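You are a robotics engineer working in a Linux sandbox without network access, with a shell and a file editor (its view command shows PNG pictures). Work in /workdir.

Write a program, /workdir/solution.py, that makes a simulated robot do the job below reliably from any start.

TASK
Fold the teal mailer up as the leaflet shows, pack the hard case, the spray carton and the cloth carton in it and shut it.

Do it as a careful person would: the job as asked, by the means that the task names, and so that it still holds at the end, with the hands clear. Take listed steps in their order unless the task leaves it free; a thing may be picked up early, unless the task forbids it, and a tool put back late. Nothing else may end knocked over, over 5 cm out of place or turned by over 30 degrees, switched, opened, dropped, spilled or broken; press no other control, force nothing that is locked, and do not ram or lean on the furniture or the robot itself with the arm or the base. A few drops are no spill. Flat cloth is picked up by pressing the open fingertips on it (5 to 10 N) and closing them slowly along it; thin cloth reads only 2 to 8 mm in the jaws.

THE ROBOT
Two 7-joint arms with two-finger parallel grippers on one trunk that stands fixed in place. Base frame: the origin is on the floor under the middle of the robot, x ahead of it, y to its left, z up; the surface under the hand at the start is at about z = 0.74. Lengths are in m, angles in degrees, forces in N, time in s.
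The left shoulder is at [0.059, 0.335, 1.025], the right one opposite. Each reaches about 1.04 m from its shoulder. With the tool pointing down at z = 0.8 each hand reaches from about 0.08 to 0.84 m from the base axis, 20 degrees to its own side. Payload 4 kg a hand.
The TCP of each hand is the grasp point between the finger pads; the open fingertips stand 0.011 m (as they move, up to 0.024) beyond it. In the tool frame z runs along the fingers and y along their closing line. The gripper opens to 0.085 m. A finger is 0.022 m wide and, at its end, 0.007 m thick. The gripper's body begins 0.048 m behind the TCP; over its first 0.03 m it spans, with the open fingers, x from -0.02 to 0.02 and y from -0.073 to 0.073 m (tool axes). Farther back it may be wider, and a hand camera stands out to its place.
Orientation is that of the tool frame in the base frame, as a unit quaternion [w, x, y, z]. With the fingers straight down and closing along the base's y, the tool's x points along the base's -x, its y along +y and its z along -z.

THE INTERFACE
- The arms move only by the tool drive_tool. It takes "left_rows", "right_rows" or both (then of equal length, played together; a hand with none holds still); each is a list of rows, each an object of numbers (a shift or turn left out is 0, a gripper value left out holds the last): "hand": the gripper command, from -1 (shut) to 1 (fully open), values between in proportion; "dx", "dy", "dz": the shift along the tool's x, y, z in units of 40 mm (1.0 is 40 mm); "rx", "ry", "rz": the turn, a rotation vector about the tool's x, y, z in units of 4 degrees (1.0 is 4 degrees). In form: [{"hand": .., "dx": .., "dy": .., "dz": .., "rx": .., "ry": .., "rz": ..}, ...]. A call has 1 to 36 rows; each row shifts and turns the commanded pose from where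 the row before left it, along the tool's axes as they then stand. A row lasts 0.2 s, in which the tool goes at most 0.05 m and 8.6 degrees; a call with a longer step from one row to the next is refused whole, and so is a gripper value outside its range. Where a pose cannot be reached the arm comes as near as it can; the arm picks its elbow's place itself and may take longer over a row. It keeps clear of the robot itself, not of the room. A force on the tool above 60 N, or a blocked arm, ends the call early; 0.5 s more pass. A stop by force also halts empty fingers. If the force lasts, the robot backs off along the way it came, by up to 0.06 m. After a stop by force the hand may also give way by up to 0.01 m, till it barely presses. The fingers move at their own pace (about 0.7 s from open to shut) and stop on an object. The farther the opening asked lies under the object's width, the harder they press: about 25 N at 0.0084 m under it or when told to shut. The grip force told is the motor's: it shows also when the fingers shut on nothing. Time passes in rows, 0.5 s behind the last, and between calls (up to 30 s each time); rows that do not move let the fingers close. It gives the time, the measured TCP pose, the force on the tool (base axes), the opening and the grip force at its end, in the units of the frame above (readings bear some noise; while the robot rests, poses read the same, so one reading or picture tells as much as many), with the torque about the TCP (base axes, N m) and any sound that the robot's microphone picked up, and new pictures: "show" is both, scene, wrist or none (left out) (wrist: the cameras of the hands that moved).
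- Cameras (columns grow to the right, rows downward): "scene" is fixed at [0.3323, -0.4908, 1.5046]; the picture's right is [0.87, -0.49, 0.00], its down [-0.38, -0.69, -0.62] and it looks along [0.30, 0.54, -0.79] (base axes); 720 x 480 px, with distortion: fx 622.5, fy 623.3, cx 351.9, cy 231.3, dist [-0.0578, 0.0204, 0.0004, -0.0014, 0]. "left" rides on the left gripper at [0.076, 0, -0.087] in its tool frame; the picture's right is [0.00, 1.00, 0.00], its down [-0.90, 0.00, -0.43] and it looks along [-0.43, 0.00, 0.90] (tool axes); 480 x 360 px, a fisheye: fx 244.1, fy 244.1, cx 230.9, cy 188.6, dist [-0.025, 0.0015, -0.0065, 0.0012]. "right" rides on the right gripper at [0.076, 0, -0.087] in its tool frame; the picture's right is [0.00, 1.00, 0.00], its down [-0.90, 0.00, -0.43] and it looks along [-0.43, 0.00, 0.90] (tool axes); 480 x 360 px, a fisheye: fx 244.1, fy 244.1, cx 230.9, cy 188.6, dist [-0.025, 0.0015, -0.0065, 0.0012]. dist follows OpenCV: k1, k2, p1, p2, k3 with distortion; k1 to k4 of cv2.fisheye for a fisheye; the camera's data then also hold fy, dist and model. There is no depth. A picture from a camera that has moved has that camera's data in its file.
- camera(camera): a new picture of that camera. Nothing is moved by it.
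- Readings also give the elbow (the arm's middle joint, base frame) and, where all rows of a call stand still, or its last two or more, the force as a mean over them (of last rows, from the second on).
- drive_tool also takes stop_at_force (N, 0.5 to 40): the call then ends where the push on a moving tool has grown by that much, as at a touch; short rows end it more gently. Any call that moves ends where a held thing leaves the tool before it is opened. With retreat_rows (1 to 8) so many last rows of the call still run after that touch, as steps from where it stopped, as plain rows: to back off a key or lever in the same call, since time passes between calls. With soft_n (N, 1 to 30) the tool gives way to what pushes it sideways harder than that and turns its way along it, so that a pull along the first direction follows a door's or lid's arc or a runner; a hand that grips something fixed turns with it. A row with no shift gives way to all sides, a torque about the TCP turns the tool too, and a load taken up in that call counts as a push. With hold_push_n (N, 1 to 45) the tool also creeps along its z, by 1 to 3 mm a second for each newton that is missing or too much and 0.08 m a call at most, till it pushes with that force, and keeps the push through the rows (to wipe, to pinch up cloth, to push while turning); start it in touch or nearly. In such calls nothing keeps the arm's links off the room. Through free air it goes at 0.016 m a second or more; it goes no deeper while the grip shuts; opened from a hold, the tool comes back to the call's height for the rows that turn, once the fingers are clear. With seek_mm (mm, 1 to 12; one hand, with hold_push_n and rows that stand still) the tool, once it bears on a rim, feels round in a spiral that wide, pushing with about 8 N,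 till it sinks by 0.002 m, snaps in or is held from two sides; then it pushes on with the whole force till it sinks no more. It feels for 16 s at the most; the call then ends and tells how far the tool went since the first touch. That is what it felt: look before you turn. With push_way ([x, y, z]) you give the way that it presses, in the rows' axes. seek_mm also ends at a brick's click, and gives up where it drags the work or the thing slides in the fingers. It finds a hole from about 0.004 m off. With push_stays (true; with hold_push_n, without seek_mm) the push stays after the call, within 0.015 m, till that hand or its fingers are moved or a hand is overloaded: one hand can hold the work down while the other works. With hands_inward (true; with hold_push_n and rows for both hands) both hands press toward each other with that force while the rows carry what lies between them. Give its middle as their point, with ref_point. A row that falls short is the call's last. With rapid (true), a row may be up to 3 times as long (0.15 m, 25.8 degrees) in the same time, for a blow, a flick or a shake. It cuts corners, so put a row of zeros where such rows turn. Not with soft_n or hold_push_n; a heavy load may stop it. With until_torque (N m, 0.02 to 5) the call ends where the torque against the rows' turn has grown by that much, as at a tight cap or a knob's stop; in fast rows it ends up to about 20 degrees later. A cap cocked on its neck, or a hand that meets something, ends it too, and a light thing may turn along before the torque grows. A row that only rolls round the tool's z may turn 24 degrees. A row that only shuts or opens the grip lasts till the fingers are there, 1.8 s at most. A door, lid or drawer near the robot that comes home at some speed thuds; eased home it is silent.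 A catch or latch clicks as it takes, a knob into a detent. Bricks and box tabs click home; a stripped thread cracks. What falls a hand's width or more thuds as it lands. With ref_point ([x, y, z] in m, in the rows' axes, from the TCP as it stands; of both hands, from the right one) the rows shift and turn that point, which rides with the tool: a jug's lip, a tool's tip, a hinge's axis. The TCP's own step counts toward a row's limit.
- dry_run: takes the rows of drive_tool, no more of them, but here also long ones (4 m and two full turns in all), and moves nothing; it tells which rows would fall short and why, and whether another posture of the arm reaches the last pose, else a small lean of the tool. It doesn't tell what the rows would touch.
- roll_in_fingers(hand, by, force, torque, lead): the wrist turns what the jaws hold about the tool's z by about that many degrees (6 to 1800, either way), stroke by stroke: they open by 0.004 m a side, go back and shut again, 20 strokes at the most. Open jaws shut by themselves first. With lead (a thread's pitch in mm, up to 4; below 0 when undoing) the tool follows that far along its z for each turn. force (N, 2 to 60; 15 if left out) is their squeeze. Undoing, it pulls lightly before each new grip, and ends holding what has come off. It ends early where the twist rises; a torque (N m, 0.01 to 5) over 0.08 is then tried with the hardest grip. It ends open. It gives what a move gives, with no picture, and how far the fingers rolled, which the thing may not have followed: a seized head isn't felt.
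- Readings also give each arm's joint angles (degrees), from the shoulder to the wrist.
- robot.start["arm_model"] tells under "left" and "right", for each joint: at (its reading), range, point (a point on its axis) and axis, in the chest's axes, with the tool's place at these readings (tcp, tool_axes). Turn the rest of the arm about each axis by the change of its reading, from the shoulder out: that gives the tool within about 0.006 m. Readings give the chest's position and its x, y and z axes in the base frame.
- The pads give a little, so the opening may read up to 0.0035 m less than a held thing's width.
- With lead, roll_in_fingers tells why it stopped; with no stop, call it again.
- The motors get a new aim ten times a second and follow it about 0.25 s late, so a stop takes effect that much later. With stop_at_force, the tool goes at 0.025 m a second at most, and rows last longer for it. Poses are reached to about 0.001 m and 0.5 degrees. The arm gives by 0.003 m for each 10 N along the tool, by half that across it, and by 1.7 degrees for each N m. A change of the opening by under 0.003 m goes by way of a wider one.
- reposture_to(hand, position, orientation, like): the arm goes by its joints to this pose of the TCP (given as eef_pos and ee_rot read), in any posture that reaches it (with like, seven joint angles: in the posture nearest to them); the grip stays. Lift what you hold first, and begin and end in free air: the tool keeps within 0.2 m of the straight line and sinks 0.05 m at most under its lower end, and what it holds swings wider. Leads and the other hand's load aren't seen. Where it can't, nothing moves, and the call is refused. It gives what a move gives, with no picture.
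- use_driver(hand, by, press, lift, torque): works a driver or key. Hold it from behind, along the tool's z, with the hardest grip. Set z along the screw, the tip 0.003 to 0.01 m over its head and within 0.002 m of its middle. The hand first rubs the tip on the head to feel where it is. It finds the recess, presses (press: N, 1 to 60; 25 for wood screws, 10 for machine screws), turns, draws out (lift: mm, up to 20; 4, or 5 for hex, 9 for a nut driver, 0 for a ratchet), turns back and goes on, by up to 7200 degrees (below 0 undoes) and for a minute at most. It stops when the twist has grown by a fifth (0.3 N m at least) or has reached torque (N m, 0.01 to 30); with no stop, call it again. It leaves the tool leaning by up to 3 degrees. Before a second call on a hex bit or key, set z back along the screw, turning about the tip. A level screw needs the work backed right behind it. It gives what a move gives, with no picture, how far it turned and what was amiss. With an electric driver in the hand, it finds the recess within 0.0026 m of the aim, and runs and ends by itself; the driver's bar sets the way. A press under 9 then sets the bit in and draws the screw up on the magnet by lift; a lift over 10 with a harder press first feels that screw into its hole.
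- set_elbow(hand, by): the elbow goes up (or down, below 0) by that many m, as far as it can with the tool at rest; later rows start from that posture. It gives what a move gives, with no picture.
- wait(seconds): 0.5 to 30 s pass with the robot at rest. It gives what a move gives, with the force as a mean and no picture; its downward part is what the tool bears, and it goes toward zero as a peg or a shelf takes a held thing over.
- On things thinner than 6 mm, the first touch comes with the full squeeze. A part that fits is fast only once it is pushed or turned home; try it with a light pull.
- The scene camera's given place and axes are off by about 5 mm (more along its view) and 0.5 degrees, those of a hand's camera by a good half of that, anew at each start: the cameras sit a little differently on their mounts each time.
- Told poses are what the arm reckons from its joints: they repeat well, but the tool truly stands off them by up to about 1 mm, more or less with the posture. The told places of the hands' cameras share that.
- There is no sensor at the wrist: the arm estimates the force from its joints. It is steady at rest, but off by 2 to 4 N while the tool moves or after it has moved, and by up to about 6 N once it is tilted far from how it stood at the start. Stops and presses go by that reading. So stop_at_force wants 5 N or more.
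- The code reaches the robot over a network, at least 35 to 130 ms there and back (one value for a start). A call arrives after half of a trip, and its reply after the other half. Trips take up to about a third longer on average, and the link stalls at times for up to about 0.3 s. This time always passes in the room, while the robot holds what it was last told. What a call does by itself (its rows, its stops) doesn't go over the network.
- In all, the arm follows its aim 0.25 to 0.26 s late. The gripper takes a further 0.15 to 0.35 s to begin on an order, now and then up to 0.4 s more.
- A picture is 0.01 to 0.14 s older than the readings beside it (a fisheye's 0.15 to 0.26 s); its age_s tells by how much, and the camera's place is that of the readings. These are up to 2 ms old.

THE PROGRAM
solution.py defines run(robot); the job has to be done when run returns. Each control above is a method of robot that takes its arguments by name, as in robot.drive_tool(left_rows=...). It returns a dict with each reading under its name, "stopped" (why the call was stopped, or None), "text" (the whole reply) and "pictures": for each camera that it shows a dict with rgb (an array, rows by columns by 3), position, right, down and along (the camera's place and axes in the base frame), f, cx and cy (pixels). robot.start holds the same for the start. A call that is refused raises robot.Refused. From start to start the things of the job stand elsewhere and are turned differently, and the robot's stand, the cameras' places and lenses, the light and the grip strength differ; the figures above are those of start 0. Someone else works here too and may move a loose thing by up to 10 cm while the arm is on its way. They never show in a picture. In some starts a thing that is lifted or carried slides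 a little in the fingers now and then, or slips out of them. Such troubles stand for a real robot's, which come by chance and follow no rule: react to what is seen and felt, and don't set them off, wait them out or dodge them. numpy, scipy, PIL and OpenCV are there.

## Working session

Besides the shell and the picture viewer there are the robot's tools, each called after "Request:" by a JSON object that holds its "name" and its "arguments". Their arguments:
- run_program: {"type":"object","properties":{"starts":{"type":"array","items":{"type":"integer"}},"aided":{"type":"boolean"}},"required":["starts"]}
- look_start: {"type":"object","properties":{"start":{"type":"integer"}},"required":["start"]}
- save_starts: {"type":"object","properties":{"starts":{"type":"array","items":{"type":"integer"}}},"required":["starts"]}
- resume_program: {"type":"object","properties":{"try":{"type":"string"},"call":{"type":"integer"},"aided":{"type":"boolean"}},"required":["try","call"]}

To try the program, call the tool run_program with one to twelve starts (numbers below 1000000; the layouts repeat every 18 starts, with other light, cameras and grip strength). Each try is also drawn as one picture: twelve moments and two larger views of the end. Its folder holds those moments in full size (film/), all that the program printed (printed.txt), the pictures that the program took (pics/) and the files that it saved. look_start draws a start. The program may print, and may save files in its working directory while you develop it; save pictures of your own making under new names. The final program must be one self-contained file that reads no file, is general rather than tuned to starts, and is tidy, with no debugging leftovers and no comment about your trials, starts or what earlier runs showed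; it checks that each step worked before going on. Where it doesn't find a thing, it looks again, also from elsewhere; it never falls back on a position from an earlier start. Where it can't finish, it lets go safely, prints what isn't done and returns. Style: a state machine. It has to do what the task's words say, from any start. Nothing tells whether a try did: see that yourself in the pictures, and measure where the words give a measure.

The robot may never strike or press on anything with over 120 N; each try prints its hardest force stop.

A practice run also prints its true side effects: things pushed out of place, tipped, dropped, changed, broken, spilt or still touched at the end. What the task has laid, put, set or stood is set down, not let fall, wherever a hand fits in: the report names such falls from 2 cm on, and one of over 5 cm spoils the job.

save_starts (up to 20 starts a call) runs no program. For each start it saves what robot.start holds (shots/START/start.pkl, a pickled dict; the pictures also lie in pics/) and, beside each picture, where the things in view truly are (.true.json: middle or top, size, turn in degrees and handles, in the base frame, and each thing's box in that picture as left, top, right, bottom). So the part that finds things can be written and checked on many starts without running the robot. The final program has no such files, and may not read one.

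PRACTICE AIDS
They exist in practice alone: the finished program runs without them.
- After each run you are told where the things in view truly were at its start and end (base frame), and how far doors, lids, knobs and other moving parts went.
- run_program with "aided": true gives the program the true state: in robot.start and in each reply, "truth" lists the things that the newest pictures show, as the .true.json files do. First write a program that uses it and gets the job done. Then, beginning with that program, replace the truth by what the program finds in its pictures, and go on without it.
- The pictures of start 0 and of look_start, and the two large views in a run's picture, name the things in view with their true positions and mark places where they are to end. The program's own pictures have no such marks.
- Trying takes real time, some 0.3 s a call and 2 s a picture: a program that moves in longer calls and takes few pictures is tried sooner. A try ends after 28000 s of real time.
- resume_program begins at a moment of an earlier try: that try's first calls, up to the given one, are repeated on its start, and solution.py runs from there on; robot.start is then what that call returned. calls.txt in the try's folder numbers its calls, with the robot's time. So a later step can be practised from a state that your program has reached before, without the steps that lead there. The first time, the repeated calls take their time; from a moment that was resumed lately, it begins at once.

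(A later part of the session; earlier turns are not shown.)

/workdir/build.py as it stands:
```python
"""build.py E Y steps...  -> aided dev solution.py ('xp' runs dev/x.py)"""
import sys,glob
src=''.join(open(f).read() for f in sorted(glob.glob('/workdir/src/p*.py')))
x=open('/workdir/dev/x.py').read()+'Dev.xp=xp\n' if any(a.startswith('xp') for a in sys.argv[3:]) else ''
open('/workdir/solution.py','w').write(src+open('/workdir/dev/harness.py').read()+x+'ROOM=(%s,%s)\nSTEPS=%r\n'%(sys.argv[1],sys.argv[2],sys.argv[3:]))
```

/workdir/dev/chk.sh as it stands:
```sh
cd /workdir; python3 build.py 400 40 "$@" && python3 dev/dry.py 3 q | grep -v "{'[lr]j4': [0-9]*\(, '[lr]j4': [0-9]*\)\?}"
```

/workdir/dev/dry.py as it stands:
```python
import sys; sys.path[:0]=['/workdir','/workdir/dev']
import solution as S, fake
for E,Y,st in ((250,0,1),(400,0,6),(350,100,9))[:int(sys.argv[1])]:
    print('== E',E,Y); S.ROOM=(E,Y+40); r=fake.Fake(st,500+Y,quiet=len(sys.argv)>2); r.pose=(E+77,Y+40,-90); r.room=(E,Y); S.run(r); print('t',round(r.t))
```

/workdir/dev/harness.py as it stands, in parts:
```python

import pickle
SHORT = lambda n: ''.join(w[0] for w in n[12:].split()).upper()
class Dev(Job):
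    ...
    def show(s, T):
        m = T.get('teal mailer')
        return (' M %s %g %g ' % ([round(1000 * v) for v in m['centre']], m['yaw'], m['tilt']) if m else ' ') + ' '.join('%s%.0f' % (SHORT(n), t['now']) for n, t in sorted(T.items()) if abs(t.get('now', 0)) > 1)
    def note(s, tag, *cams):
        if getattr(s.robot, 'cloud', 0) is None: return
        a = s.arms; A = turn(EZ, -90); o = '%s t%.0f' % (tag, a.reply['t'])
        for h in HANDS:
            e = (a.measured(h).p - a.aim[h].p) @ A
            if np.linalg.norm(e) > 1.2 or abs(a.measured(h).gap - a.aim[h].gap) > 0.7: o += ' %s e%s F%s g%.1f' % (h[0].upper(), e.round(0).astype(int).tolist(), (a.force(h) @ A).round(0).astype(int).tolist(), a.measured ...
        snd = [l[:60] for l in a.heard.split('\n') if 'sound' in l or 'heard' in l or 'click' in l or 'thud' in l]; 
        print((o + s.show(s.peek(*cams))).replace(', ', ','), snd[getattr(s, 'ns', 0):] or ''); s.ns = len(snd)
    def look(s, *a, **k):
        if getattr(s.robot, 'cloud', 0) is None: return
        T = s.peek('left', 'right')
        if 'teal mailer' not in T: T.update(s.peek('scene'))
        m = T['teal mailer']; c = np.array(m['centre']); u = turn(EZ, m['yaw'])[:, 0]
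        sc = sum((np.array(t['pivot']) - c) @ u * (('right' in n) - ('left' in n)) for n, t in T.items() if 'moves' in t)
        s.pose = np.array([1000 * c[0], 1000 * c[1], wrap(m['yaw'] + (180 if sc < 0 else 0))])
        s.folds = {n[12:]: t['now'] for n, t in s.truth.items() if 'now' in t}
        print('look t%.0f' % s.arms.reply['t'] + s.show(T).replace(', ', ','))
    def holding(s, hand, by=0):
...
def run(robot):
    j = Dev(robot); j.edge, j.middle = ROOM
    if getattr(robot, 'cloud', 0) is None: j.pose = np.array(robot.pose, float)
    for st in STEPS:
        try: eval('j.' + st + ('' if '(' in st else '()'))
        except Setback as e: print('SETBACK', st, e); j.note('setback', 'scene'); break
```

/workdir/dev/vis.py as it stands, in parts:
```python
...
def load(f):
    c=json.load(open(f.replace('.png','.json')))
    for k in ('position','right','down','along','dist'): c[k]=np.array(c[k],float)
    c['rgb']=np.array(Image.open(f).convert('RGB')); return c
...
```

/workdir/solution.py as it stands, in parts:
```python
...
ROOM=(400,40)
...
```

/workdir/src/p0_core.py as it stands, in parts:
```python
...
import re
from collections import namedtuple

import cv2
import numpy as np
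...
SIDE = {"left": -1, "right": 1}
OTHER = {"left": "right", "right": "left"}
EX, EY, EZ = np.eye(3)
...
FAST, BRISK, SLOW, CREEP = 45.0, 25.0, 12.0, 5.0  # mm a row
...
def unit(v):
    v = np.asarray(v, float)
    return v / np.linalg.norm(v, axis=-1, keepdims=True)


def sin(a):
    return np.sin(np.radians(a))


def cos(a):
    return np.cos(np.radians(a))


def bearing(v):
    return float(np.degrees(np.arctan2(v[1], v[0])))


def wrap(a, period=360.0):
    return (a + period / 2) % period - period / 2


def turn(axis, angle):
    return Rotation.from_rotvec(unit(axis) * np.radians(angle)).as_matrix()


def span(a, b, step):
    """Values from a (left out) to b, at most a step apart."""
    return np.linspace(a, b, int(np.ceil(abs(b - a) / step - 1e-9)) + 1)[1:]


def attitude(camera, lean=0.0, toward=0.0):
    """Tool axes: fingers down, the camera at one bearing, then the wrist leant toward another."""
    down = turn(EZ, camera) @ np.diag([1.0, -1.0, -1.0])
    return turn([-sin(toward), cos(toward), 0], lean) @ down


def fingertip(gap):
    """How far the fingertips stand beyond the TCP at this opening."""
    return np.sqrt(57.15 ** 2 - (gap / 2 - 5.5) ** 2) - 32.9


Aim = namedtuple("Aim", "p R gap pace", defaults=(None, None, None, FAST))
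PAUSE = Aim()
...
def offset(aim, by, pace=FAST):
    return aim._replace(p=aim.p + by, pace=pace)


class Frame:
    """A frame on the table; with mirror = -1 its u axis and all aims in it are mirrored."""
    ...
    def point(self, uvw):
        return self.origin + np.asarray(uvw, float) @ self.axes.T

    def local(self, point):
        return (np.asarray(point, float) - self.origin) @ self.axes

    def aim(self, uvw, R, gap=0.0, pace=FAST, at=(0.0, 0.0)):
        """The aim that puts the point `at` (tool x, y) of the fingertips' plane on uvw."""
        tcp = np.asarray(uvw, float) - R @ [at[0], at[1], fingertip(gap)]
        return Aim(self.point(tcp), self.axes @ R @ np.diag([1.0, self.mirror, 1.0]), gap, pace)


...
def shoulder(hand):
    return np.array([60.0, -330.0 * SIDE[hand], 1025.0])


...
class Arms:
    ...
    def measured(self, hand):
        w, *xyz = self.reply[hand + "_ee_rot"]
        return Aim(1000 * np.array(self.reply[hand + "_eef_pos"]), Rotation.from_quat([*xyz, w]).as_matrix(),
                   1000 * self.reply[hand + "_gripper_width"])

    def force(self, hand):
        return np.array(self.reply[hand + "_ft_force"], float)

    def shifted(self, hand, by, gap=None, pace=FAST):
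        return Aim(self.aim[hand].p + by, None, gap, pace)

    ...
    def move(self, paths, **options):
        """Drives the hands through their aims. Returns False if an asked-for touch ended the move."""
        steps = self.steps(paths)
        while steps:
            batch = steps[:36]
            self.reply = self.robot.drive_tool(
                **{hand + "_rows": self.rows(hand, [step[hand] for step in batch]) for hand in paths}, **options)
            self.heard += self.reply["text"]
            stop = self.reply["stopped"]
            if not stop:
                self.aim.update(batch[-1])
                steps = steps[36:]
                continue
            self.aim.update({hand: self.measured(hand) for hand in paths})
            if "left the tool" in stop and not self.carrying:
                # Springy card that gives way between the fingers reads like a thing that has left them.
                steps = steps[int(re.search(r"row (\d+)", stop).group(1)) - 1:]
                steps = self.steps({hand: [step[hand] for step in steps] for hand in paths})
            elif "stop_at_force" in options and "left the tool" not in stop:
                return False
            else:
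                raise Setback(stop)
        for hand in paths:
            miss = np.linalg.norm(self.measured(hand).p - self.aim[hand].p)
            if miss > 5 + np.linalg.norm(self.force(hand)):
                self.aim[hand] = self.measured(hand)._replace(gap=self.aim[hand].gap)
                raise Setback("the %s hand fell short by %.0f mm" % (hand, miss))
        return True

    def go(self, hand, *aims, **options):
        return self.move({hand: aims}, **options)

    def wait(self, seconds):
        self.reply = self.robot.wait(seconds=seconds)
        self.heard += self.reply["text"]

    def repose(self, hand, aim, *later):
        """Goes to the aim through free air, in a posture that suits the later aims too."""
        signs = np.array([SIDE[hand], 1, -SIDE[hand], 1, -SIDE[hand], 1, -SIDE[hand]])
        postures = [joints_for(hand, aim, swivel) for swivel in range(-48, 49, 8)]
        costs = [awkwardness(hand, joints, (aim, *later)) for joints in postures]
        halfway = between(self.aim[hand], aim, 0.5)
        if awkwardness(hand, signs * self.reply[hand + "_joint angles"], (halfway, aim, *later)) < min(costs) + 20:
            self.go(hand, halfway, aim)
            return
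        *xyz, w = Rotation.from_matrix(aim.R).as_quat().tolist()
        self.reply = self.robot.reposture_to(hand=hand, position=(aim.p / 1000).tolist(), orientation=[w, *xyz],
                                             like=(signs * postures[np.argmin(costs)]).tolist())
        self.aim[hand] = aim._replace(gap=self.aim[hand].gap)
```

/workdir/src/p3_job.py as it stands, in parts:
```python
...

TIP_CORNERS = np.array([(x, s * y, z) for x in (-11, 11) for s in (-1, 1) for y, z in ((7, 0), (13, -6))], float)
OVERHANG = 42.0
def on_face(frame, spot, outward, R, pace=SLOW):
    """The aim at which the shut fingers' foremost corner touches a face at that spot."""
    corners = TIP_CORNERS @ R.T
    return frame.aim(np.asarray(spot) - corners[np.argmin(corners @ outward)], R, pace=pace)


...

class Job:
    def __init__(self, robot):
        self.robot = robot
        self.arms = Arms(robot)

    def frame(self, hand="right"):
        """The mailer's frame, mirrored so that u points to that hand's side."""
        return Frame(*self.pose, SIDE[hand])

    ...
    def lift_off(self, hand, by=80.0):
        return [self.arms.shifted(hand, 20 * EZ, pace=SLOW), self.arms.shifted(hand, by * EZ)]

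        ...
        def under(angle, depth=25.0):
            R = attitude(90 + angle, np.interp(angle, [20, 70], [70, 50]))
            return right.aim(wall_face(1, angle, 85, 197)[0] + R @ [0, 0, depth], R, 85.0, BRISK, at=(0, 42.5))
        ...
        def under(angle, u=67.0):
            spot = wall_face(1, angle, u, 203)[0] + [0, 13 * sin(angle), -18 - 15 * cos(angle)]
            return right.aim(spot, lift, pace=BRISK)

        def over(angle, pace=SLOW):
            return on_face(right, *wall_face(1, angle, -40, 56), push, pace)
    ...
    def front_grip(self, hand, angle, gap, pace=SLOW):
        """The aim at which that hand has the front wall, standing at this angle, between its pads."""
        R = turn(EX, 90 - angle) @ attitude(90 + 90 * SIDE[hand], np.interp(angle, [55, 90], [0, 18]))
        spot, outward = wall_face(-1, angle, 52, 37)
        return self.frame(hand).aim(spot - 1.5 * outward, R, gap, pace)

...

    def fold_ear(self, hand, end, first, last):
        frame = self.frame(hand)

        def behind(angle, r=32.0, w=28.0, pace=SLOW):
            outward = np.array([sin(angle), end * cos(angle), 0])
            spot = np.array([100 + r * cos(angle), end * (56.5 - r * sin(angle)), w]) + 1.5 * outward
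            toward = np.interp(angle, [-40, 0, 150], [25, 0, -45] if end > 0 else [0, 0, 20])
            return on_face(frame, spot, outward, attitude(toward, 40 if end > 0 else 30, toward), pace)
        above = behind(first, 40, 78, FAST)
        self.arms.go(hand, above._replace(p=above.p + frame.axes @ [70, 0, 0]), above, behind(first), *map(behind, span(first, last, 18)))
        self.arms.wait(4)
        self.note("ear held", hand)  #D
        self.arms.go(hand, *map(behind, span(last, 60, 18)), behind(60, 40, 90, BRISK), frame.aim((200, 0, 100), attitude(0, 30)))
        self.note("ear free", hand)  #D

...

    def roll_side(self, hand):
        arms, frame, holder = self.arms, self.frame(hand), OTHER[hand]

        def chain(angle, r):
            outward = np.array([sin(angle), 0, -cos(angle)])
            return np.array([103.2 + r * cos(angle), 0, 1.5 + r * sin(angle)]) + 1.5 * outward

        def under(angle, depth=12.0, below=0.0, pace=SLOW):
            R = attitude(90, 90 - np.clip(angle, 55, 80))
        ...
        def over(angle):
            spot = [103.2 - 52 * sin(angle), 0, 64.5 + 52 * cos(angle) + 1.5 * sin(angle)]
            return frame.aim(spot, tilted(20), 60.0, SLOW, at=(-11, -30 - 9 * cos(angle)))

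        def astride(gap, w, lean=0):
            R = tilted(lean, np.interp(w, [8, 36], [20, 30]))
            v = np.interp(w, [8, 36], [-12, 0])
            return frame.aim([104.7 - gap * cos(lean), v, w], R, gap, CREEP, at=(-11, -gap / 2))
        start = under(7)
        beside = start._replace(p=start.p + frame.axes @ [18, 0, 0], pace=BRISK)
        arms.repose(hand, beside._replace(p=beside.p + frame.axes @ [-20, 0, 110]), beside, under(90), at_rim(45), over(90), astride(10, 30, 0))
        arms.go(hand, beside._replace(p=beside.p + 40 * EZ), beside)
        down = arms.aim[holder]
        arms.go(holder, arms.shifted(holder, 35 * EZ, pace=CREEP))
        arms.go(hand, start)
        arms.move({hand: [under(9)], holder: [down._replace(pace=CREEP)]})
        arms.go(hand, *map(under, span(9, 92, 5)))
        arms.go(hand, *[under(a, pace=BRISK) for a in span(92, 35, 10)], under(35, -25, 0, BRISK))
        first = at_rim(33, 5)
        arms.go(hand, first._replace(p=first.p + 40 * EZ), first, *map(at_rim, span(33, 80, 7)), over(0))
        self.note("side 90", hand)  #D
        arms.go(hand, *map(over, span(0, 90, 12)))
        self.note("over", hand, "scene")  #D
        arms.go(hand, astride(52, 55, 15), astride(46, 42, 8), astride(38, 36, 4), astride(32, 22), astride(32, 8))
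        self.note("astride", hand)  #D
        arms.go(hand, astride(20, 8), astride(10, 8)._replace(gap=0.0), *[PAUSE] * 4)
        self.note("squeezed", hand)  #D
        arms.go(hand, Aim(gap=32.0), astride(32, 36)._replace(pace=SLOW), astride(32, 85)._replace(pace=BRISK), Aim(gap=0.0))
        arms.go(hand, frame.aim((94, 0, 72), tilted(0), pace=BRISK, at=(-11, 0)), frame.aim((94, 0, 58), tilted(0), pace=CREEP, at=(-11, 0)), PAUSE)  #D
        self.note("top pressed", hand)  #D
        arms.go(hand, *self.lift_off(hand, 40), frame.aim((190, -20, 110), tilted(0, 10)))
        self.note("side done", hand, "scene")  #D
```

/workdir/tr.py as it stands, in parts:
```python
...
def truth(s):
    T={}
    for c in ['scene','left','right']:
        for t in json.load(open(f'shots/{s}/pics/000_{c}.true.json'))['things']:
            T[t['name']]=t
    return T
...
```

```bash
cd /workdir; head -14 runs/032_start6/printed.txt; cat runs/032_start6/calls.txt | sed 's/ s / /; s/drive_tool/d/; s/camera/c/; s/reposture_to/RP/' | tr '\n' ';'; ls runs/032_start6/film
```

```text
look t33 M [479,40,742] -90 0 
tipped t41 L e[0,1,1] F[-1,1,3] g0.0 R e[-2,-1,1] F[-3,0,1] g85.3 M [474,40,766] -90 17 FW-3 
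held t46 L e[-1,2,13] F[-5,-4,26] g0.0 R e[-1,-1,0] F[-3,-1,-1] g85.3 M [479,40,741] -90 0 BW13 FW1 L9 
back free t54 L e[-1,2,13] F[-5,-4,25] g0.0 R e[-2,0,0] F[-3,0,1] g85.3 M [479,40,741] -90 0 BW40 FW1 TF1 
look t56 M [479,40,741] -90 0 BW40 FW1 TF1
pinched t72 L e[0,4,14] F[0,-2,22] g0.0 R e[0,3,1] F[-1,5,1] g3.6 M [484,39,741] -88 0 BW38 FW51 
look t76 M [483,37,745] -89 2 BW38 FW88 RFE-1 ROW2
look t84 M [515,-26,742] -91 0 RFE-1
back deep t124 L e[-1,1,13] F[-1,-1,24] g86.1 R e[-1,4,11] F[1,0,19] g0.0 M [514,-26,741] -91 0 BW162 FW45 LBE-77 L1 RBE-77 
look t130 M [514,-26,742] -91 0 BW100 FW45 LBE-44 RBE-44
pinched t142 L e[-1,1,13] F[-1,-2,23] g86.1 R e[0,0,0] F[-1,-1,-1] g3.2 M [514,-26,742] -91 0 BW100 FW50 LBE-44 L2 RFE-1 
look t147 M [516,-26,742] -91 0 FW90 LBE-44 L2 RFE-2
ear held t161 R e[0,1,5] F[0,-1,12] g2.7 M [515,-29,741] -91 0 BW84 FW90 LBE152 LWT1 RFE-2 
ear free t166 R e[-1,1,5] F[0,-1,12] g2.7 M [515,-29,741] -91 0 BW84 FW90 LBE88 LWT1 RFE-2 
1 1.6 d;2 8.9 RP;3 13.1 d;4 13.2 c;5 13.3 c;6 17.2 d;7 22.2 d;8 22.3 c;9 22.4 c;10 33.2 RP;11 33.3 c;12 33.4 c;13 34.5 d;14 37.9 d;15 41.0 d;16 41.1 c;17 42.1 d;18 46.3 d;19 46.5 c;20 54.0 d;21 54.1 c;22 55.7 d;23 55.9 c;24 56.0 c;25 60.0 d;26 64.4 RP;27 69.4 d;28 71.5 d;29 71.6 c;30 74.0 d;31 75.9 d;32 76.0 c;33 76.2 c;34 78.2 d;35 83.6 d;36 83.7 c;37 83.8 c;38 85.0 d;39 91.4 RP;40 94.4 d;41 98.8 d;42 103.2 d;43 109.8 wait;44 111.0 d;45 123.7 wait;46 123.8 c;47 129.0 d;48 130.2 d;49 130.3 c;50 130.4 c;51 132.2 d;52 137.3 RP;53 142.1 d;54 142.2 c;55 144.7 d;56 146.1 d;57 147.2 d;58 147.3 c;59 147.4 c;60 150.0 RP;61 156.7 d;62 161.3 wait;63 161.4 c;64 165.6 d;65 165.7 c;66 171.3 d;67 175.9 wait;68 176.1 c;69 179.6 d;70 179.8 c;71 186.3 RP;72 187.9 d;73 190.7 d;74 191.7 d;75 193.7 d;76 198.5 d;77 201.2 d;78 205.3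 d;79 205.5 c;80 207.7 d;81 207.8 c;82 207.9 c;83 210.8 d;84 210.9 c;85 213.1 d;86 213.3 c;87 216.5 d;88 218.1 d;89 218.2 c;90 220.2 d;91 220.3 c;92 220.4 c;93 232.9 RP;94 237.1 d;95 240.9 d;96 241.0 c;97 241.2 c;98 247.5 RP;99 254.8 d;100 259.4 wait;101 259.5 c;102 262.9 d;103 263.0 c;104 269.2 d;105 273.8 wait;106 274.0 c;107 277.4 d;108 277.5 c;109 283.4 RP;110 285.1 d;111 287.1 d;112 288.1 d;113 290.1 d;114 294.9 d;115 297.6 d;116 302.2 d;117 302.4 c;118 304.6 d;119 304.7 c;120 304.9 c;121 309.4 d;122 309.6 c;123 311.8 d;124 311.9 c;125 315.3 d;126 316.9 d;127 317.1 c;128 319.4 d;129 319.5 c;130 319.6 c;00_22s.png
01_46s.png
02_69s.png
03_84s.png
04_110s.png
05_137s.png
06_166s.png
07_199s.png
08_220s.png
09_248s.png
10_295s.png
11_320s.png
```

View /workdir/runs/032_start6/film.png

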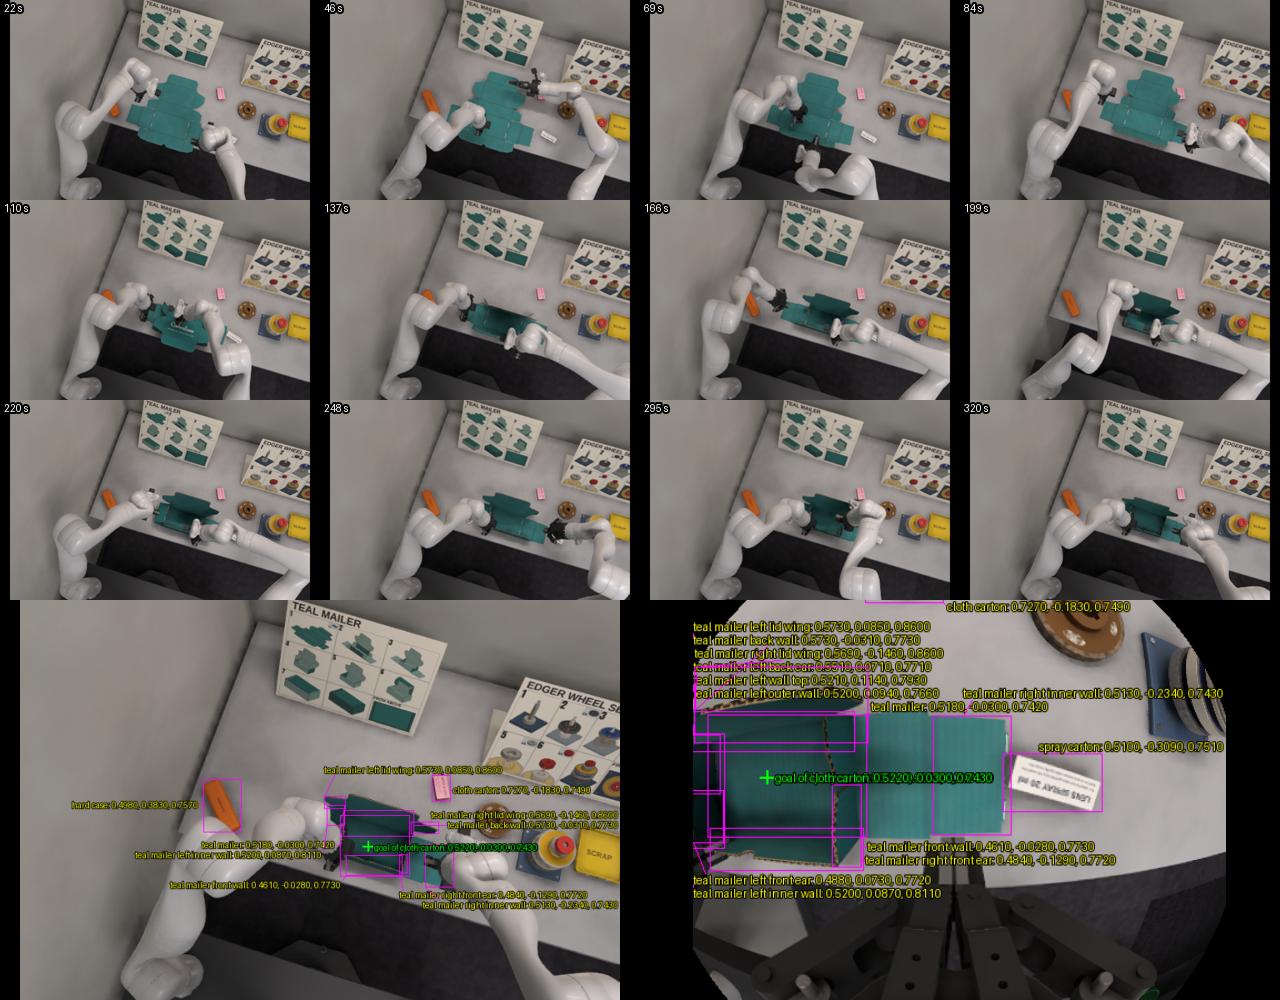

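```bash
cd /workdir && cat > dev/x.py <<'E'
def xp(j):
    a=j.arms; f=Frame(400,-150,0); R=attitude(90)
    a.go('right',Aim(gap=28.0)); a.repose('right',f.aim((-45,0,60),R,28.0))
    out=[]
    for h,t in ((4,7),(9,13),(15,16),(21,19),(27,22),(33,25),(38,28),(43,31),(49,35),(56,40)):
        a.go('right',f.aim((-14-t-7,0,-h),R,28.0,BRISK)); a.go('right',f.aim((-14-5,0,-h),R,28.0,3),stop_at_force=6)
        m=a.measured('right'); p=f.local(m.p+m.R[:,2]*fingertip(m.gap)); print('h %.1f t %.1f F'%(-p[2],-p[0]-m.gap/2),a.force('right'),round(m.gap,1))
        a.go('right',a.shifted('right',-12*EX))
    a.go('right',a.shifted('right',100*EZ))
E
python3 build.py 400 40 xp
```

```text
(no output)
```

Request:
{"name": "run_program", "arguments": {"starts": [6]}}

```text
start 6: the program ran to its end; ended at 41 s after 33 calls; force stops 0; side effects: none; picture: runs/033_start6/film.png
truly, at the start (base frame, m): teal mailer middle [0.55, -0.012, 0.741], turned -74.0 degrees; hard case middle [0.498, 0.383, 0.757], turned 43.0 degrees; teal mailer inside top [0.554, -0.01, 0.743], turned -74.0 degrees; spray carton middle [0.504, -0.275, 0.751], turned 76.0 degrees; cloth carton middle [0.727, -0.183, 0.749], turned -158.0 degrees; teal mailer left inner wall middle [0.492, 0.184, 0.741], turned to 0.0 degrees (shut 90.0, open 0.0); teal mailer left wall top middle [0.502, 0.151, 0.741], turned to 0.0 degrees (shut 90.0, open 0.0); teal mailer left back ear middle [0.598, 0.133, 0.741], turned to 0.0 degrees (shut 90.0, open 0.0); teal mailer left outer wall middle [0.512, 0.118, 0.741], turned to -0.0 degrees (shut 90.0, open 0.0); teal mailer left lid wing middle [0.685, 0.148, 0.741], turned to 0.0 degrees (shut 90.0, open 0.0); teal mailer right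 front ear middle [0.502, -0.156, 0.741], turned to -0.0 degrees (shut 90.0, open 0.0); teal mailer right wall top middle [0.598, -0.175, 0.741], turned to 0.0 degrees (shut 90.0, open 0.0); teal mailer right outer wall middle [0.588, -0.141, 0.741], turned to -0.0 degrees (shut 90.0, open 0.0); teal mailer right inner wall middle [0.608, -0.207, 0.741], turned to 0.0 degrees (shut 90.0, open 0.0); teal mailer front wall middle [0.466, -0.036, 0.741], turned to 0.0 degrees (shut 90.0, open 0.0); teal mailer left front ear middle [0.431, 0.084, 0.741], turned to -0.0 degrees (shut 90.0, open 0.0)
truly, at the end (base frame, m): teal mailer middle [0.55, -0.012, 0.741], turned -74.0 degrees; hard case middle [0.498, 0.383, 0.757], turned 43.0 degrees; teal mailer inside top [0.554, -0.01, 0.743], turned -74.0 degrees; spray carton middle [0.504, -0.275, 0.751], turned 76.0 degrees; cloth carton middle [0.727, -0.183, 0.749], turned -158.0 degrees; teal mailer right front ear middle [0.502, -0.156, 0.741], turned to -0.0 degrees (shut 90.0, open 0.0); teal mailer front wall middle [0.466, -0.036, 0.741], turned to 0.0 degrees (shut 90.0, open 0.0); teal mailer left inner wall middle [0.492, 0.184, 0.741], turned to 0.0 degrees (shut 90.0, open 0.0); teal mailer right outer wall middle [0.588, -0.141, 0.741], turned to -0.0 degrees (shut 90.0, open 0.0); teal mailer left front ear middle [0.431, 0.084, 0.741], turned to -0.0 degrees (shut 90.0, open 0.0); teal mailer left wall top middle [0.502, 0.151, 0.741], turned to 0.0 degrees (shut 90.0, open 0.0); teal mailer left back ear middle [0.598, 0.133, 0.741], turned to 0.0 degrees (shut 90.0, open 0.0); teal mailer right wall top middle [0.598, -0.175, 0.741], turned to 0.0 degrees (shut 90.0, open 0.0); teal mailer left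 outer wall middle [0.512, 0.118, 0.741], turned to -0.0 degrees (shut 90.0, open 0.0); teal mailer right inner wall middle [0.608, -0.207, 0.741], turned to 0.0 degrees (shut 90.0, open 0.0); teal mailer left lid wing middle [0.685, 0.148, 0.741], turned to 0.0 degrees (shut 90.0, open 0.0)
truly, parts that move: teal mailer left inner wall turns from 90 (shut) to 0 (open) degrees: 0 at the start, 0 to 0 on the way, 0 at the end; teal mailer left wall top turns from 90 (shut) to 0 (open) degrees: 0 at the start, 0 to 0 on the way, 0 at the end; teal mailer left back ear turns from 90 (shut) to 0 (open) degrees: 0 at the start, 0 to 0 on the way, 0 at the end; teal mailer left outer wall turns from 90 (shut) to 0 (open) degrees: -0 at the start, -0 to -0 on the way, -0 at the end; teal mailer left lid wing turns from 90 (shut) to 0 (open) degrees: 0 at the start, 0 to 0 on the way, 0 at the end; teal mailer right front ear turns from 90 (shut) to 0 (open) degrees: -0 at the start, -0 to -0 on the way, -0 at the end; teal mailer right wall top turns from 90 (shut) to 0 (open) degrees: 0 at the start, 0 to 0 on the way, 0 at the end; teal mailer right outer wall turns from 90 (shut) to 0 (open) degrees: -0 at the start, -0 to -0 on the way, -0 at the end
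h 4.2 t 6.3 F [-2.8  0.9 -0.2] 27.5
h 8.0 t 13.8 F [-0.9  0.7  0.9] 27.5
h 15.7 t 15.5 F [-1.1  0.7  1. ] 27.3
h 21.1 t 15.8 F [-0.3  0.7  0.2] 27.5
h 27.0 t 15.5 F [-0.9  1.   0.3] 27.5
h 32.9 t 16.1 F [-0.9  0.7  0.5] 27.5
h 38.2 t 16.8 F [-1.3  0.9  0.5] 27.5
h 43.0 t 25.2 F [ 0.9  1.1 -0.2] 27.5
h 48.9 t 34.1 F [-1.2  0.1  1. ] 27.5
h 56.6 t 36.9 F [ 0.1 -0.8  0.8] 27.5
```

```bash
cd /workdir
python3 - <<'E'
s=open('src/p3_job.py').read()
s=s.replace("((7, 0), (13, -6))","((7, 0), (15, -8))")
a=s.index('    def fold_ear('); b=s.index('    def roll_side')
s=s[:a]+'''    def fold_flap(self, hand, end, hinge, height, reach, first, last):
        """Pushes a flap with an upright crease round and far over, so that it springs back to square."""
        arms, frame = self.arms, self.frame(hand)

        def behind(angle, out=0.0, up=0.0, pace=SLOW):
            outward, r = np.array([sin(angle), end * cos(angle), 0]), reach + out
            spot = np.array([hinge + r * cos(angle), end * (56.5 - r * sin(angle)), height + up]) + 1.5 * outward
            toward = np.interp(angle, [-40, 0, 150], [25, 0, -45] if end > 0 else [0, 0, 20])
            return on_face(frame, spot, outward, attitude(toward, 40 if end > 0 else 30, toward), pace)
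        above, sweep = behind(first, 8, 50, FAST), [behind(angle) for angle in span(first, last, 18)]
        clear = frame.aim((200, 0, height + 72), attitude(0, 30))
        arms.repose(hand, clear, above, *sweep[::3], sweep[-1])
        arms.go(hand, offset(above, frame.axes @ [70, 0, 0]), above, behind(first), *sweep)
        arms.wait(4)
        self.note("flap held", hand, OTHER[hand])  #D
        arms.go(hand, *map(behind, span(last, 60, 18)), behind(60, 8, 62, BRISK), clear)
        self.note("flap free", hand, OTHER[hand])  #D

    def fold_ears(self, hand):
        self.fold_flap(hand, 1, 100, 28, 32, -70, 160)
        self.fold_flap(hand, -1, 100, 28, 32, -20, 156)

    def fold_wing(self, hand):
        self.fold_flap(hand, 1, 92.2, 122, 36, -30, 174)

    def hand_over(self):
        arms, left = self.arms, self.frame("left")
        grasp, loose = self.front_grip("left", 90, 0.0, CREEP), self.front_grip("left", 81, 35.0)
        arms.repose("left", offset(loose, left.axes @ [45, -10, 60]), grasp)
        arms.go("left", Aim(gap=35.0), loose, grasp, *[PAUSE] * 4, offset(grasp, -6 * EZ, CREEP))
        arms.go("right", Aim(gap=35.0), *self.lift_off("right", 70), arms.shifted("right", left.axes @ [-110, 0, 70], 0.0))
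        self.look()

'''+s[b:]
a=s.index('        arms.go(hand, astride(52, 55, 15)')
s=s[:a]+'''        self.latch(hand)

    def latch(self, hand, skip=0):
        arms, frame = self.arms, self.frame(hand)

        def astride(gap, w, lean=0, pace=CREEP):
            R = turn(EY, lean) @ attitude(90, np.interp(w, [12, 36], [20, 30]), -90)
            v = np.interp(w, [12, 36], [-12, 0])
            return frame.aim([104.7 - gap * cos(lean), v, w], R, gap, pace, at=(-11, -gap / 2))
        arms.go(hand, *[astride(52, 55, 15), astride(46, 42, 8), astride(38, 36, 4), astride(32, 22), astride(32, 10)][skip:])
        shut = astride(10, 10)._replace(gap=0.0)
        arms.go(hand, astride(20, 10), shut, *[PAUSE] * 4)
        self.note("squeezed", hand)  #D
        arms.go(hand, offset(shut, -9 * EZ, 3), PAUSE, PAUSE)
        self.note("dragged", hand)  #D
        arms.go(hand, shut, Aim(gap=32.0), astride(32, 36, pace=SLOW), astride(32, 85, pace=BRISK), Aim(gap=0.0))
        self.note("open", hand)  #D
        R = attitude(90, 30, -90)  #D
        arms.go(hand, frame.aim((94, 0, 72), R, pace=BRISK, at=(-11, 0)), frame.aim((94, 0, 58), R, pace=CREEP, at=(-11, 0)), PAUSE)  #D
        self.note("top pressed", hand)  #D
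        arms.go(hand, *self.lift_off(hand, 40), frame.aim((190, -20, 110), attitude(90, 10, -90)))
        self.note("side done", hand)  #D

    def crease_lid(self):
        """Takes the tuck flap and bends it forward and the lid back, out of the way for packing."""
        arms, right = self.arms, self.frame("right")

        def grip(share, gap=0.0, pace=SLOW):
            lid, flap = -70 * share, 55 * share
            spot = lid_spot(lid, 109.6) + 24 * np.array([0, -sin(flap), cos(flap)]) + 15 * EX
            return right.aim(spot, attitude(180, flap, -90), gap, pace)
        sweep, start = [grip(share) for share in span(0, 1, 0.1)], grip(0, 60.0, BRISK)
        arms.repose("right", offset(start, right.axes @ [60, 0, 70]), start, *sweep[::3])
        arms.go("right", offset(start, 55 * EZ), start, PAUSE, grip(0, pace=3), *[PAUSE] * 4)
        self.note("tuck pinched", "right")  #D
        arms.go("right", *sweep, *[PAUSE] * 5)
        self.note("tuck bent", "right", "scene")  #D
        loose = grip(0.56, 60.0)
        arms.go("right", *map(grip, span(1, 0.56, 0.1)), Aim(gap=60.0), offset(loose, -55 * loose.R[:, 2], BRISK))
        self.note("tuck free", "right", "scene")  #D
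        arms.move({"left": [Aim(gap=35.0), *self.lift_off("left", 70), arms.shifted("left", right.axes @ [-110, 0, 110])],
                   "right": [right.aim((200, 0, 230), attitude(180))]})
        self.look()

    def steady(self, hand):
        """Pins the box by the top of that hand's side wall, clear of the opening."""
        frame, R = self.frame(hand), attitude(0, 25)
        path = [frame.aim((u, -5, w), R, 0.0, pace, at=(-11, 0))
                for u, w, pace in ((150, 150, FAST), (99, 90, BRISK), (99, 76, SLOW), (99, 62, CREEP))]
        self.arms.repose(hand, *path)
        self.arms.go(hand, *path[1:], PAUSE)

    def unsteady(self, hand):
        self.arms.go(hand, *self.lift_off(hand, 30), self.frame(hand).aim((220, 0, 180), attitude(0, 10)))

    def pick(self, hand, name, place):
        """Grips the thing as it will be held at `place`, a frame, and lifts it. Returns the aim for there."""
        arms, item = self.arms, ITEMS[name]
        x, y, yaw = self.items[name]
        width = item.size[0 if item.lengthwise else 1]
        R = attitude(90, 12, -90) if item.lengthwise else attitude(0)

        def grip(frame):
            return frame.aim((0, 0, item.size[2] - item.depth), R, width, SLOW)
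        # Of the two ways round, take the one that keeps the camera away from the shoulder.
        away = unit(np.array([x, y]) - shoulder(hand)[:2])
        here = max((grip(Frame(x, y, yaw + half, SIDE[hand])) for half in (0, 180)), key=lambda aim: aim.R[:2, 0] @ away)
        here, there = here._replace(gap=85.0), grip(place)._replace(gap=width - 9)
        arms.repose(hand, offset(here, 110 * EZ), here, offset(there, 90 * EZ), there)
        arms.go(hand, offset(here, 50 * EZ), here, PAUSE, Aim(gap=width - 9))
        self.note("gripped " + name)  #D
        arms.carrying = True
        arms.go(hand, arms.shifted(hand, 15 * EZ, pace=SLOW))
        return there

    def put(self, hand, name, aim, height):
        arms = self.arms
        arms.go(hand, arms.shifted(hand, (height - 15) * EZ, pace=BRISK))
        arms.go(hand, aim._replace(p=np.r_[aim.p[:2], arms.aim[hand].p[2]], pace=BRISK), PAUSE, aim, PAUSE)
        self.note("lowered " + name, hand)  #D
        arms.carrying = False
        arms.go(hand, Aim(gap=aim.gap + 14), PAUSE, *self.lift_off(hand, 90))

    def park(self, hand, name, x, y, yaw):
        self.put(hand, name, self.pick(hand, name, Frame(x, y, yaw, SIDE[hand])), 45)

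    def pack(self, hand, name):
        item = ITEMS[name]
        place = Frame(*self.frame().point((*item.place[:2], 0))[:2], self.pose[2], SIDE[hand])
        self.put(hand, name, offset(self.pick(hand, name, place), item.place[2] * EZ, SLOW), 85)
        self.look()

    def push_back(self, hand):
        """Squares the case up against the back wall, with two fingers."""
        frame, R = self.frame(hand), attitude(90, 3, -90)
        path = [frame.aim((0, v, w), R, 70.0, pace) for v, w, pace in ((-45, 110, FAST), (-36, 70, BRISK), (-36, 22, SLOW))]
        push = frame.aim((0, 3, 20), attitude(90, 20, -90), 70.0, CREEP, at=(11, 0))
        self.arms.repose(hand, *path, push)
        self.arms.go(hand, *path[1:], push, PAUSE)
        self.note("pushed", hand)  #D
        self.arms.go(hand, offset(push, frame.axes @ [0, -6, 5], SLOW), offset(push, frame.axes @ [0, -30, 100], BRISK))
        self.look()

    def shut(self):
        """Brings the lid over with one finger, while the other curls the tuck flap in behind the front wall."""
        arms, right = self.arms, self.frame("right")

        def behind(lid, r, lean, gap=85.0, pace=SLOW):
            return right.aim(lid_spot(lid, r, 1.5) + 10 * EX, attitude(0, lean, 90), gap, pace, at=(0, -gap / 2))

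        def curl(lid, flap, r, reach, pace=CREEP):
            rear = lid_spot(lid, r, 1.5)
            front = lid_spot(lid, 109.6) + lid_spot(lid + flap, reach, 1.5) - lid_spot(0, 0)
            return behind(lid, r, -bearing((rear - front)[1:]), np.linalg.norm(rear - front), pace)
        first = behind(-50, 95, 30)
        first = right.aim(lid_spot(-50, 109.6) + [10, 6, -12], attitude(0, 25, 90), 85.0, BRISK, at=(0, -42.5))

        def hook(lid):
            R = attitude(0, 25, 90)
            return right.aim(lid_spot(lid, 109.6, 1.5) + 10 * EX + 16 * R[:, 2], R, 85.0, SLOW, at=(0, -42.5))
        sweep = [hook(lid) for lid in span(-45, 20, 8)]
        arms.repose("right", offset(first, 100 * EZ), first, *sweep[::3], curl(66, 108, 72, 28))
        arms.go("right", Aim(gap=85.0), first, *sweep)
        self.note("lid 20", "right")  #D
        arms.go("right", behind(30, 88, 22), behind(42, 82, 18), PAUSE)
        self.note("lid 42", "right")  #D
        arms.go("right", curl(44, 70, 78, 32), curl(46, 90, 75, 30), curl(48, 112, 72, 30), *[PAUSE] * 4)
        self.note("curled", "right")  #D
        arms.go("right", curl(58, 112, 72, 29), curl(64, 111, 72, 28), curl(70, 107, 72, 26), PAUSE)
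        self.note("entered", "right")  #D
        arms.go("right", behind(73, 80, 10, 60.0, CREEP), behind(80, 88, 15, 85.0, CREEP), behind(90, 92, 15, pace=CREEP), behind(93, 92, 15, pace=3), PAUSE)
        self.note("down", "right")  #D
        arms.wait(10)
        arms.go("right", *self.lift_off("right", 100))
        self.note("free", "right")  #D
'''
a=s.index('        def astride(gap, w, lean=0):'); b=s.index('        start = under(7)')
s=s[:a].rstrip('\n')+'\n'+s[b:]
s=s.replace('''class Job:''','''def lid_spot(angle, r, off=0.0):
    """A spot r from the lid's crease and `off` outside its middle plane, with the lid folded by this angle."""
    return np.array([0, 56.5 - r * sin(angle) + off * cos(angle), 64.5 + r * cos(angle) + off * sin(angle)])


class Job:''')
open('src/p3_job.py','w').write(s)
s=open('src/p1_model.py').read()
s+='''

# Size; whether it is gripped end to end, and how deep; its place in the box and its underside's height when let go.
Item = namedtuple("Item", "size lengthwise depth place")
ITEMS = {"hard case": Item((155, 52, 34), False, 15, (0, 3, 6)),
         "spray carton": Item((85, 28, 22), False, 8, (41, -22, 16)),
         "cloth carton": Item((66, 38, 18), True, 7, (-40, -23, 17))}
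'''
open('src/p1_model.py','w').write(s)
s=open('dev/harness.py').read()
s=s.replace("""        print('look t%.0f' % s.arms.reply['t'] + s.show(T).replace(', ', ','))""","""        s.items = {n: (1000 * t['centre'][0], 1000 * t['centre'][1], t['yaw']) for n, t in s.truth.items() if n in ITEMS}
        near = ['%s%s%d/%d' % (n[:2], s.frame().local(1000 * np.array(t['centre'])).round().astype(int).tolist(), wrap(t['yaw'] - s.pose[2], 180), t['tilt']) for n, t in T.items() if n in ITEMS and np.hypot(*(np.array(t['centre']) - c)[:2]) < .13]
        print('look t%.0f' % s.arms.reply['t'] + s.show(T).replace(', ', ','), *near)""")
s=s.replace("if 'teal mailer' not in T: T","if 'teal mailer' not in T or any(n not in s.truth for n in ITEMS): T")
s=s.replace("""for n, t in sorted(T.items()) if abs(t.get('now', 0)) > 1)""","""for n, t in sorted(T.items()) if 'now' in t and s.changed(n, t['now']))
    last = {}
    def changed(s, n, v):
        if abs(s.last.get(n, 0) - v) < 1.5: return False
        s.last[n] = v; return True""")
open('dev/harness.py','w').write(s)
s=open('dev/harness.py').read()
s=s.replace("j.pose = np.array(robot.pose, float)","j.pose = np.array(robot.pose, float); j.items = {'hard case': (500, ROOM[1] + 340, 43), 'spray carton': (500, ROOM[1] - 350, 10), 'cloth carton': (ROOM[0] + 320, ROOM[1] - 220, 22)}")
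open('dev/harness.py','w').write(s)
E
cat > dev/steps.sh <<'E'
S1='unfurl raise_back raise_front to_work set_back regrip_front fold_ears("left") roll_side("left")'
S2='fold_wing("left") hand_over fold_ears("right") roll_side("right") fold_wing("right") crease_lid'
S3='steady("right") pack("left",CASE) push_back("left") steady("left") unsteady("right") pack("right",SPRAY) pack("right",CLOTH) shut unsteady("left")'
E
sed -i 's/^import pickle$/import pickle\nCASE, SPRAY, CLOTH = ITEMS/' dev/harness.py
. dev/steps.sh; sh dev/chk.sh $S1 $S2 $S3 | cut -c1-120; python3 -c "
import json;print([ (t['name'],t['size'],t['yaw']) for t in json.load(open('shots/6/pics/000_scene.true.json'))['things'] if 'mailer' not in t['name']])"
```

```text
== E 250 0
 13 t 49.4 raise_front      L447  r    l sw 14 j7 -91 r sw -2 j7 -71 {'rmast': 11}
 21 t 69.8 set_back         L415  lr   l sw  7 j7 -96 r sw  2 j7 117 {'leaf': 18}
[('hard case', [0.155, 0.052, 0.034], 43.0), ('spray carton', [0.085, 0.028, 0.022], 76.0), ('cloth carton', [0.066, 0.038, 0.018], -158.0)]Traceback (most recent call last):
  File "/workdir/dev/dry.py", line 4, in <module>
    print('== E',E,Y); S.ROOM=(E,Y+40); r=fake.Fake(st,500+Y,quiet=len(sys.argv)>2); r.pose=(E+77,Y+40,-90); r.room=(E,Y); S.run(r); print('t',round(r.t))
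                                                                                                                           ~~~~~^^^
  File "/workdir/solution.py", line 732, in run
    try: eval('j.' + st + ('' if '(' in st else '()'))
         ~~~~^^^^^^^^^^^^^^^^^^^^^^^^^^^^^^^^^^^^^^^^^
  File "<string>", line 1, in <module>
  File "/workdir/solution.py", line 539, in roll_side
    arms.repose(hand, beside._replace(p=beside.p + frame.axes @ [-20, 0, 110]), beside, under(90), at_rim(45), over(90), astride(10, 30, 0))
                                                                                                                         ^^^^^^^
NameError: name 'astride' is not defined
```

```bash
cd /workdir && python3 - <<'E'
s=open('src/p3_job.py').read()
a=s.index('    def latch('); b=s.index('        arms.go(hand, *[astride(52')
s=s[:a]+'''    def astride(self, hand, gap, w, lean=0, pace=CREEP):
        """The aim with one finger outside the upright side wall, the other inside, and their tips at height w."""
        R = turn(EY, lean) @ attitude(90, np.interp(w, [12, 36], [20, 30]), -90)
        v = np.interp(w, [12, 36], [-12, 0])
        return self.frame(hand).aim([104.7 - gap * cos(lean), v, w], R, gap, pace, at=(-11, -gap / 2))

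    def latch(self, hand, skip=0):
        arms, frame, astride = self.arms, self.frame(hand), partial(self.astride, hand)
'''+s[b:]
s=s.replace("over(90), astride(10, 30, 0))","over(90), self.astride(hand, 10, 10))")
open('src/p3_job.py','w').write(s)
s=open('src/p0_core.py').read()
s=s.replace("from collections import namedtuple\n","from collections import namedtuple\nfrom functools import partial\n")
open('src/p0_core.py','w').write(s)
E
. dev/steps.sh; sh dev/chk.sh $S1 $S2 $S3 | cut -c1-120
```

```text
== E 250 0
 13 t 49.4 raise_front      L448  r    l sw 14 j7 -91 r sw -2 j7 -71 {'rmast': 11}
 21 t 69.8 set_back         L416  lr   l sw  7 j7 -96 r sw  2 j7 117 {'leaf': 18}
 52 t186.6 latch            L569  l    l sw -7 j7  93 r sw 52 j7  15 {'hh': 16}
 53 t188.2 latch            L572  l    l sw-12 j7  88 r sw 52 j7  15 {'hh': 21}
 54 t190.0 latch            L574  l    l sw  9 j7 138 r sw 52 j7  15 {'hh': 21}
 59 t214.4 hand_over        L514  l    l sw  6 j7 -96 r sw 52 j7  15 {'hh': 15}
 87 t318.2 crease_lid       L589  r    l sw  6 j7 -96 r sw 17 j7 -51 {'hh': 2}
 88 t321.2 crease_lid       L592  r    l sw  6 j7 -96 r sw 24 j7  12 {'hh': 2}
114 t389.0 put              L632  r    l sw  3 j7 -72 r sw  9 j7 -68 {'hh': 3}
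115 t390.8 put              L635  r    l sw  3 j7 -72 r sw 11 j7 -62 {'hh': 2}
116 t395.8 shut             L675  rpr  l sw  3 j7 -72 r sw142 j7-123 {'hh': 2, 'rj6': -12}
117 t401.2 shut             L676  r    l sw  3 j7 -72 r sw-89 j7 -85 {'rj6': -13, 'rj4': -39}
118 t402.8 shut             L678  r    l sw  3 j7 -72 r sw-92 j7 -78 {'rj6': -10}
119 t405.8 shut             L680  r    l sw  3 j7 -72 r sw-100 j7 -70 {'rj6': -4}
121 t412.0 shut             L684  r    l sw  3 j7 -72 r sw-93 j7 -72 {'rj6': 1}
122 t423.4 shut             L687  r    l sw  3 j7 -72 r sw-93 j7 -74 {'rj6': -5}
123 t425.4 unsteady         L607  l    l sw -4 j7 -88 r sw-93 j7 -74 {'rj6': -5}
t 425
== E 400 0
 51 t182.6 latch            L569  l    l sw -7 j7  93 r sw 46 j7  20 {'hh': 16}
 52 t184.2 latch            L572  l    l sw-12 j7  88 r sw 46 j7  20 {'hh': 21}
 53 t186.0 latch            L574  l    l sw  9 j7 138 r sw 46 j7  20 {'hh': 21}
 58 t210.4 hand_over        L514  l    l sw  6 j7 -96 r sw 46 j7  20 {'hh': 15}
 86 t314.2 crease_lid       L589  r    l sw  6 j7 -96 r sw 17 j7 -51 {'hh': 2}
 87 t317.2 crease_lid       L592  r    l sw  6 j7 -96 r sw 24 j7  12 {'hh': 2}
113 t386.2 put              L632  r    l sw  3 j7 -72 r sw  8 j7 -66 {'hh': 3}
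114 t388.0 put              L635  r    l sw  3 j7 -72 r sw  9 j7 -61 {'hh': 2}
115 t393.0 shut             L675  rpr  l sw  3 j7 -72 r sw142 j7-123 {'hh': 2, 'rj6': -12}
116 t398.4 shut             L676  r    l sw  3 j7 -72 r sw-89 j7 -85 {'rj6': -13, 'rj4': -39}
117 t400.0 shut             L678  r    l sw  3 j7 -72 r sw-92 j7 -78 {'rj6': -10}
118 t403.0 shut             L680  r    l sw  3 j7 -72 r sw-100 j7 -70 {'rj6': -4}
120 t409.2 shut             L684  r    l sw  3 j7 -72 r sw-93 j7 -72 {'rj6': 1}
121 t420.6 shut             L687  r    l sw  3 j7 -72 r sw-93 j7 -74 {'rj6': -5}
122 t422.6 unsteady         L607  l    l sw -4 j7 -88 r sw-93 j7 -74 {'rj6': -5}
t 423
== E 350 100
 51 t183.0 latch            L569  l    l sw-13 j7 105 r sw 53 j7   7 {'hh': 16}
 52 t184.6 latch            L572  l    l sw-18 j7 105 r sw 53 j7   7 {'hh': 21}
 53 t186.4 latch            L574  l    l sw 12 j7 149 r sw 53 j7   7 {'hh': 21}
 58 t210.8 hand_over        L514  l    l sw -1 j7 -67 r sw 53 j7   7 {'hh': 15}
 80 t282.8 latch            L574  r    l sw -1 j7 -67 r sw  1 j7 142 {'rj5': 4}
 81 t287.8 fold_flap        L496  rpr  l sw -1 j7 -67 r sw  0 j7 -75 {'rj5': 4}
 86 t314.6 crease_lid       L589  r    l sw -1 j7 -67 r sw 22 j7 -39 {'hh': 2}
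 87 t317.6 crease_lid       L592  r    l sw -1 j7 -67 r sw 32 j7   8 {'hh': 2}
113 t392.0 put              L632  r    l sw  3 j7 -61 r sw 10 j7 -69 {'hh': 3}
114 t393.8 put              L635  r    l sw  3 j7 -61 r sw 11 j7 -65 {'hh': 2}
115 t398.8 shut             L675  rpr  l sw  3 j7 -61 r sw -4 j7-533 {'rj6': -10, 'hh': 2}
116 t404.2 shut             L676  r    l sw  3 j7 -61 r sw 92 j7-2672 {'rj7': -2497, 'rmast': -5, 'hh': 22, 'rj4': -480,
117 t405.8 shut             L678  r    l sw  3 j7 -61 r sw 91 j7-2682 {'rj7': -2508}
118 t408.8 shut             L680  r    l sw  3 j7 -61 r sw 83 j7-2697 {'rj7': -2523}
119 t411.2 shut             L682  r    l sw  3 j7 -61 r sw 76 j7-2715 {'rj7': -2541}
120 t415.0 shut             L684  r    l sw  3 j7 -61 r sw 89 j7-2693 {'rj7': -2534}
121 t426.4 shut             L687  r    l sw  3 j7 -61 r sw 89 j7-2692 {'rj7': -2518}
122 t428.4 unsteady         L607  l    l sw -3 j7 -76 r sw 89 j7-2692 {'rj7': -2517}
t 428
```

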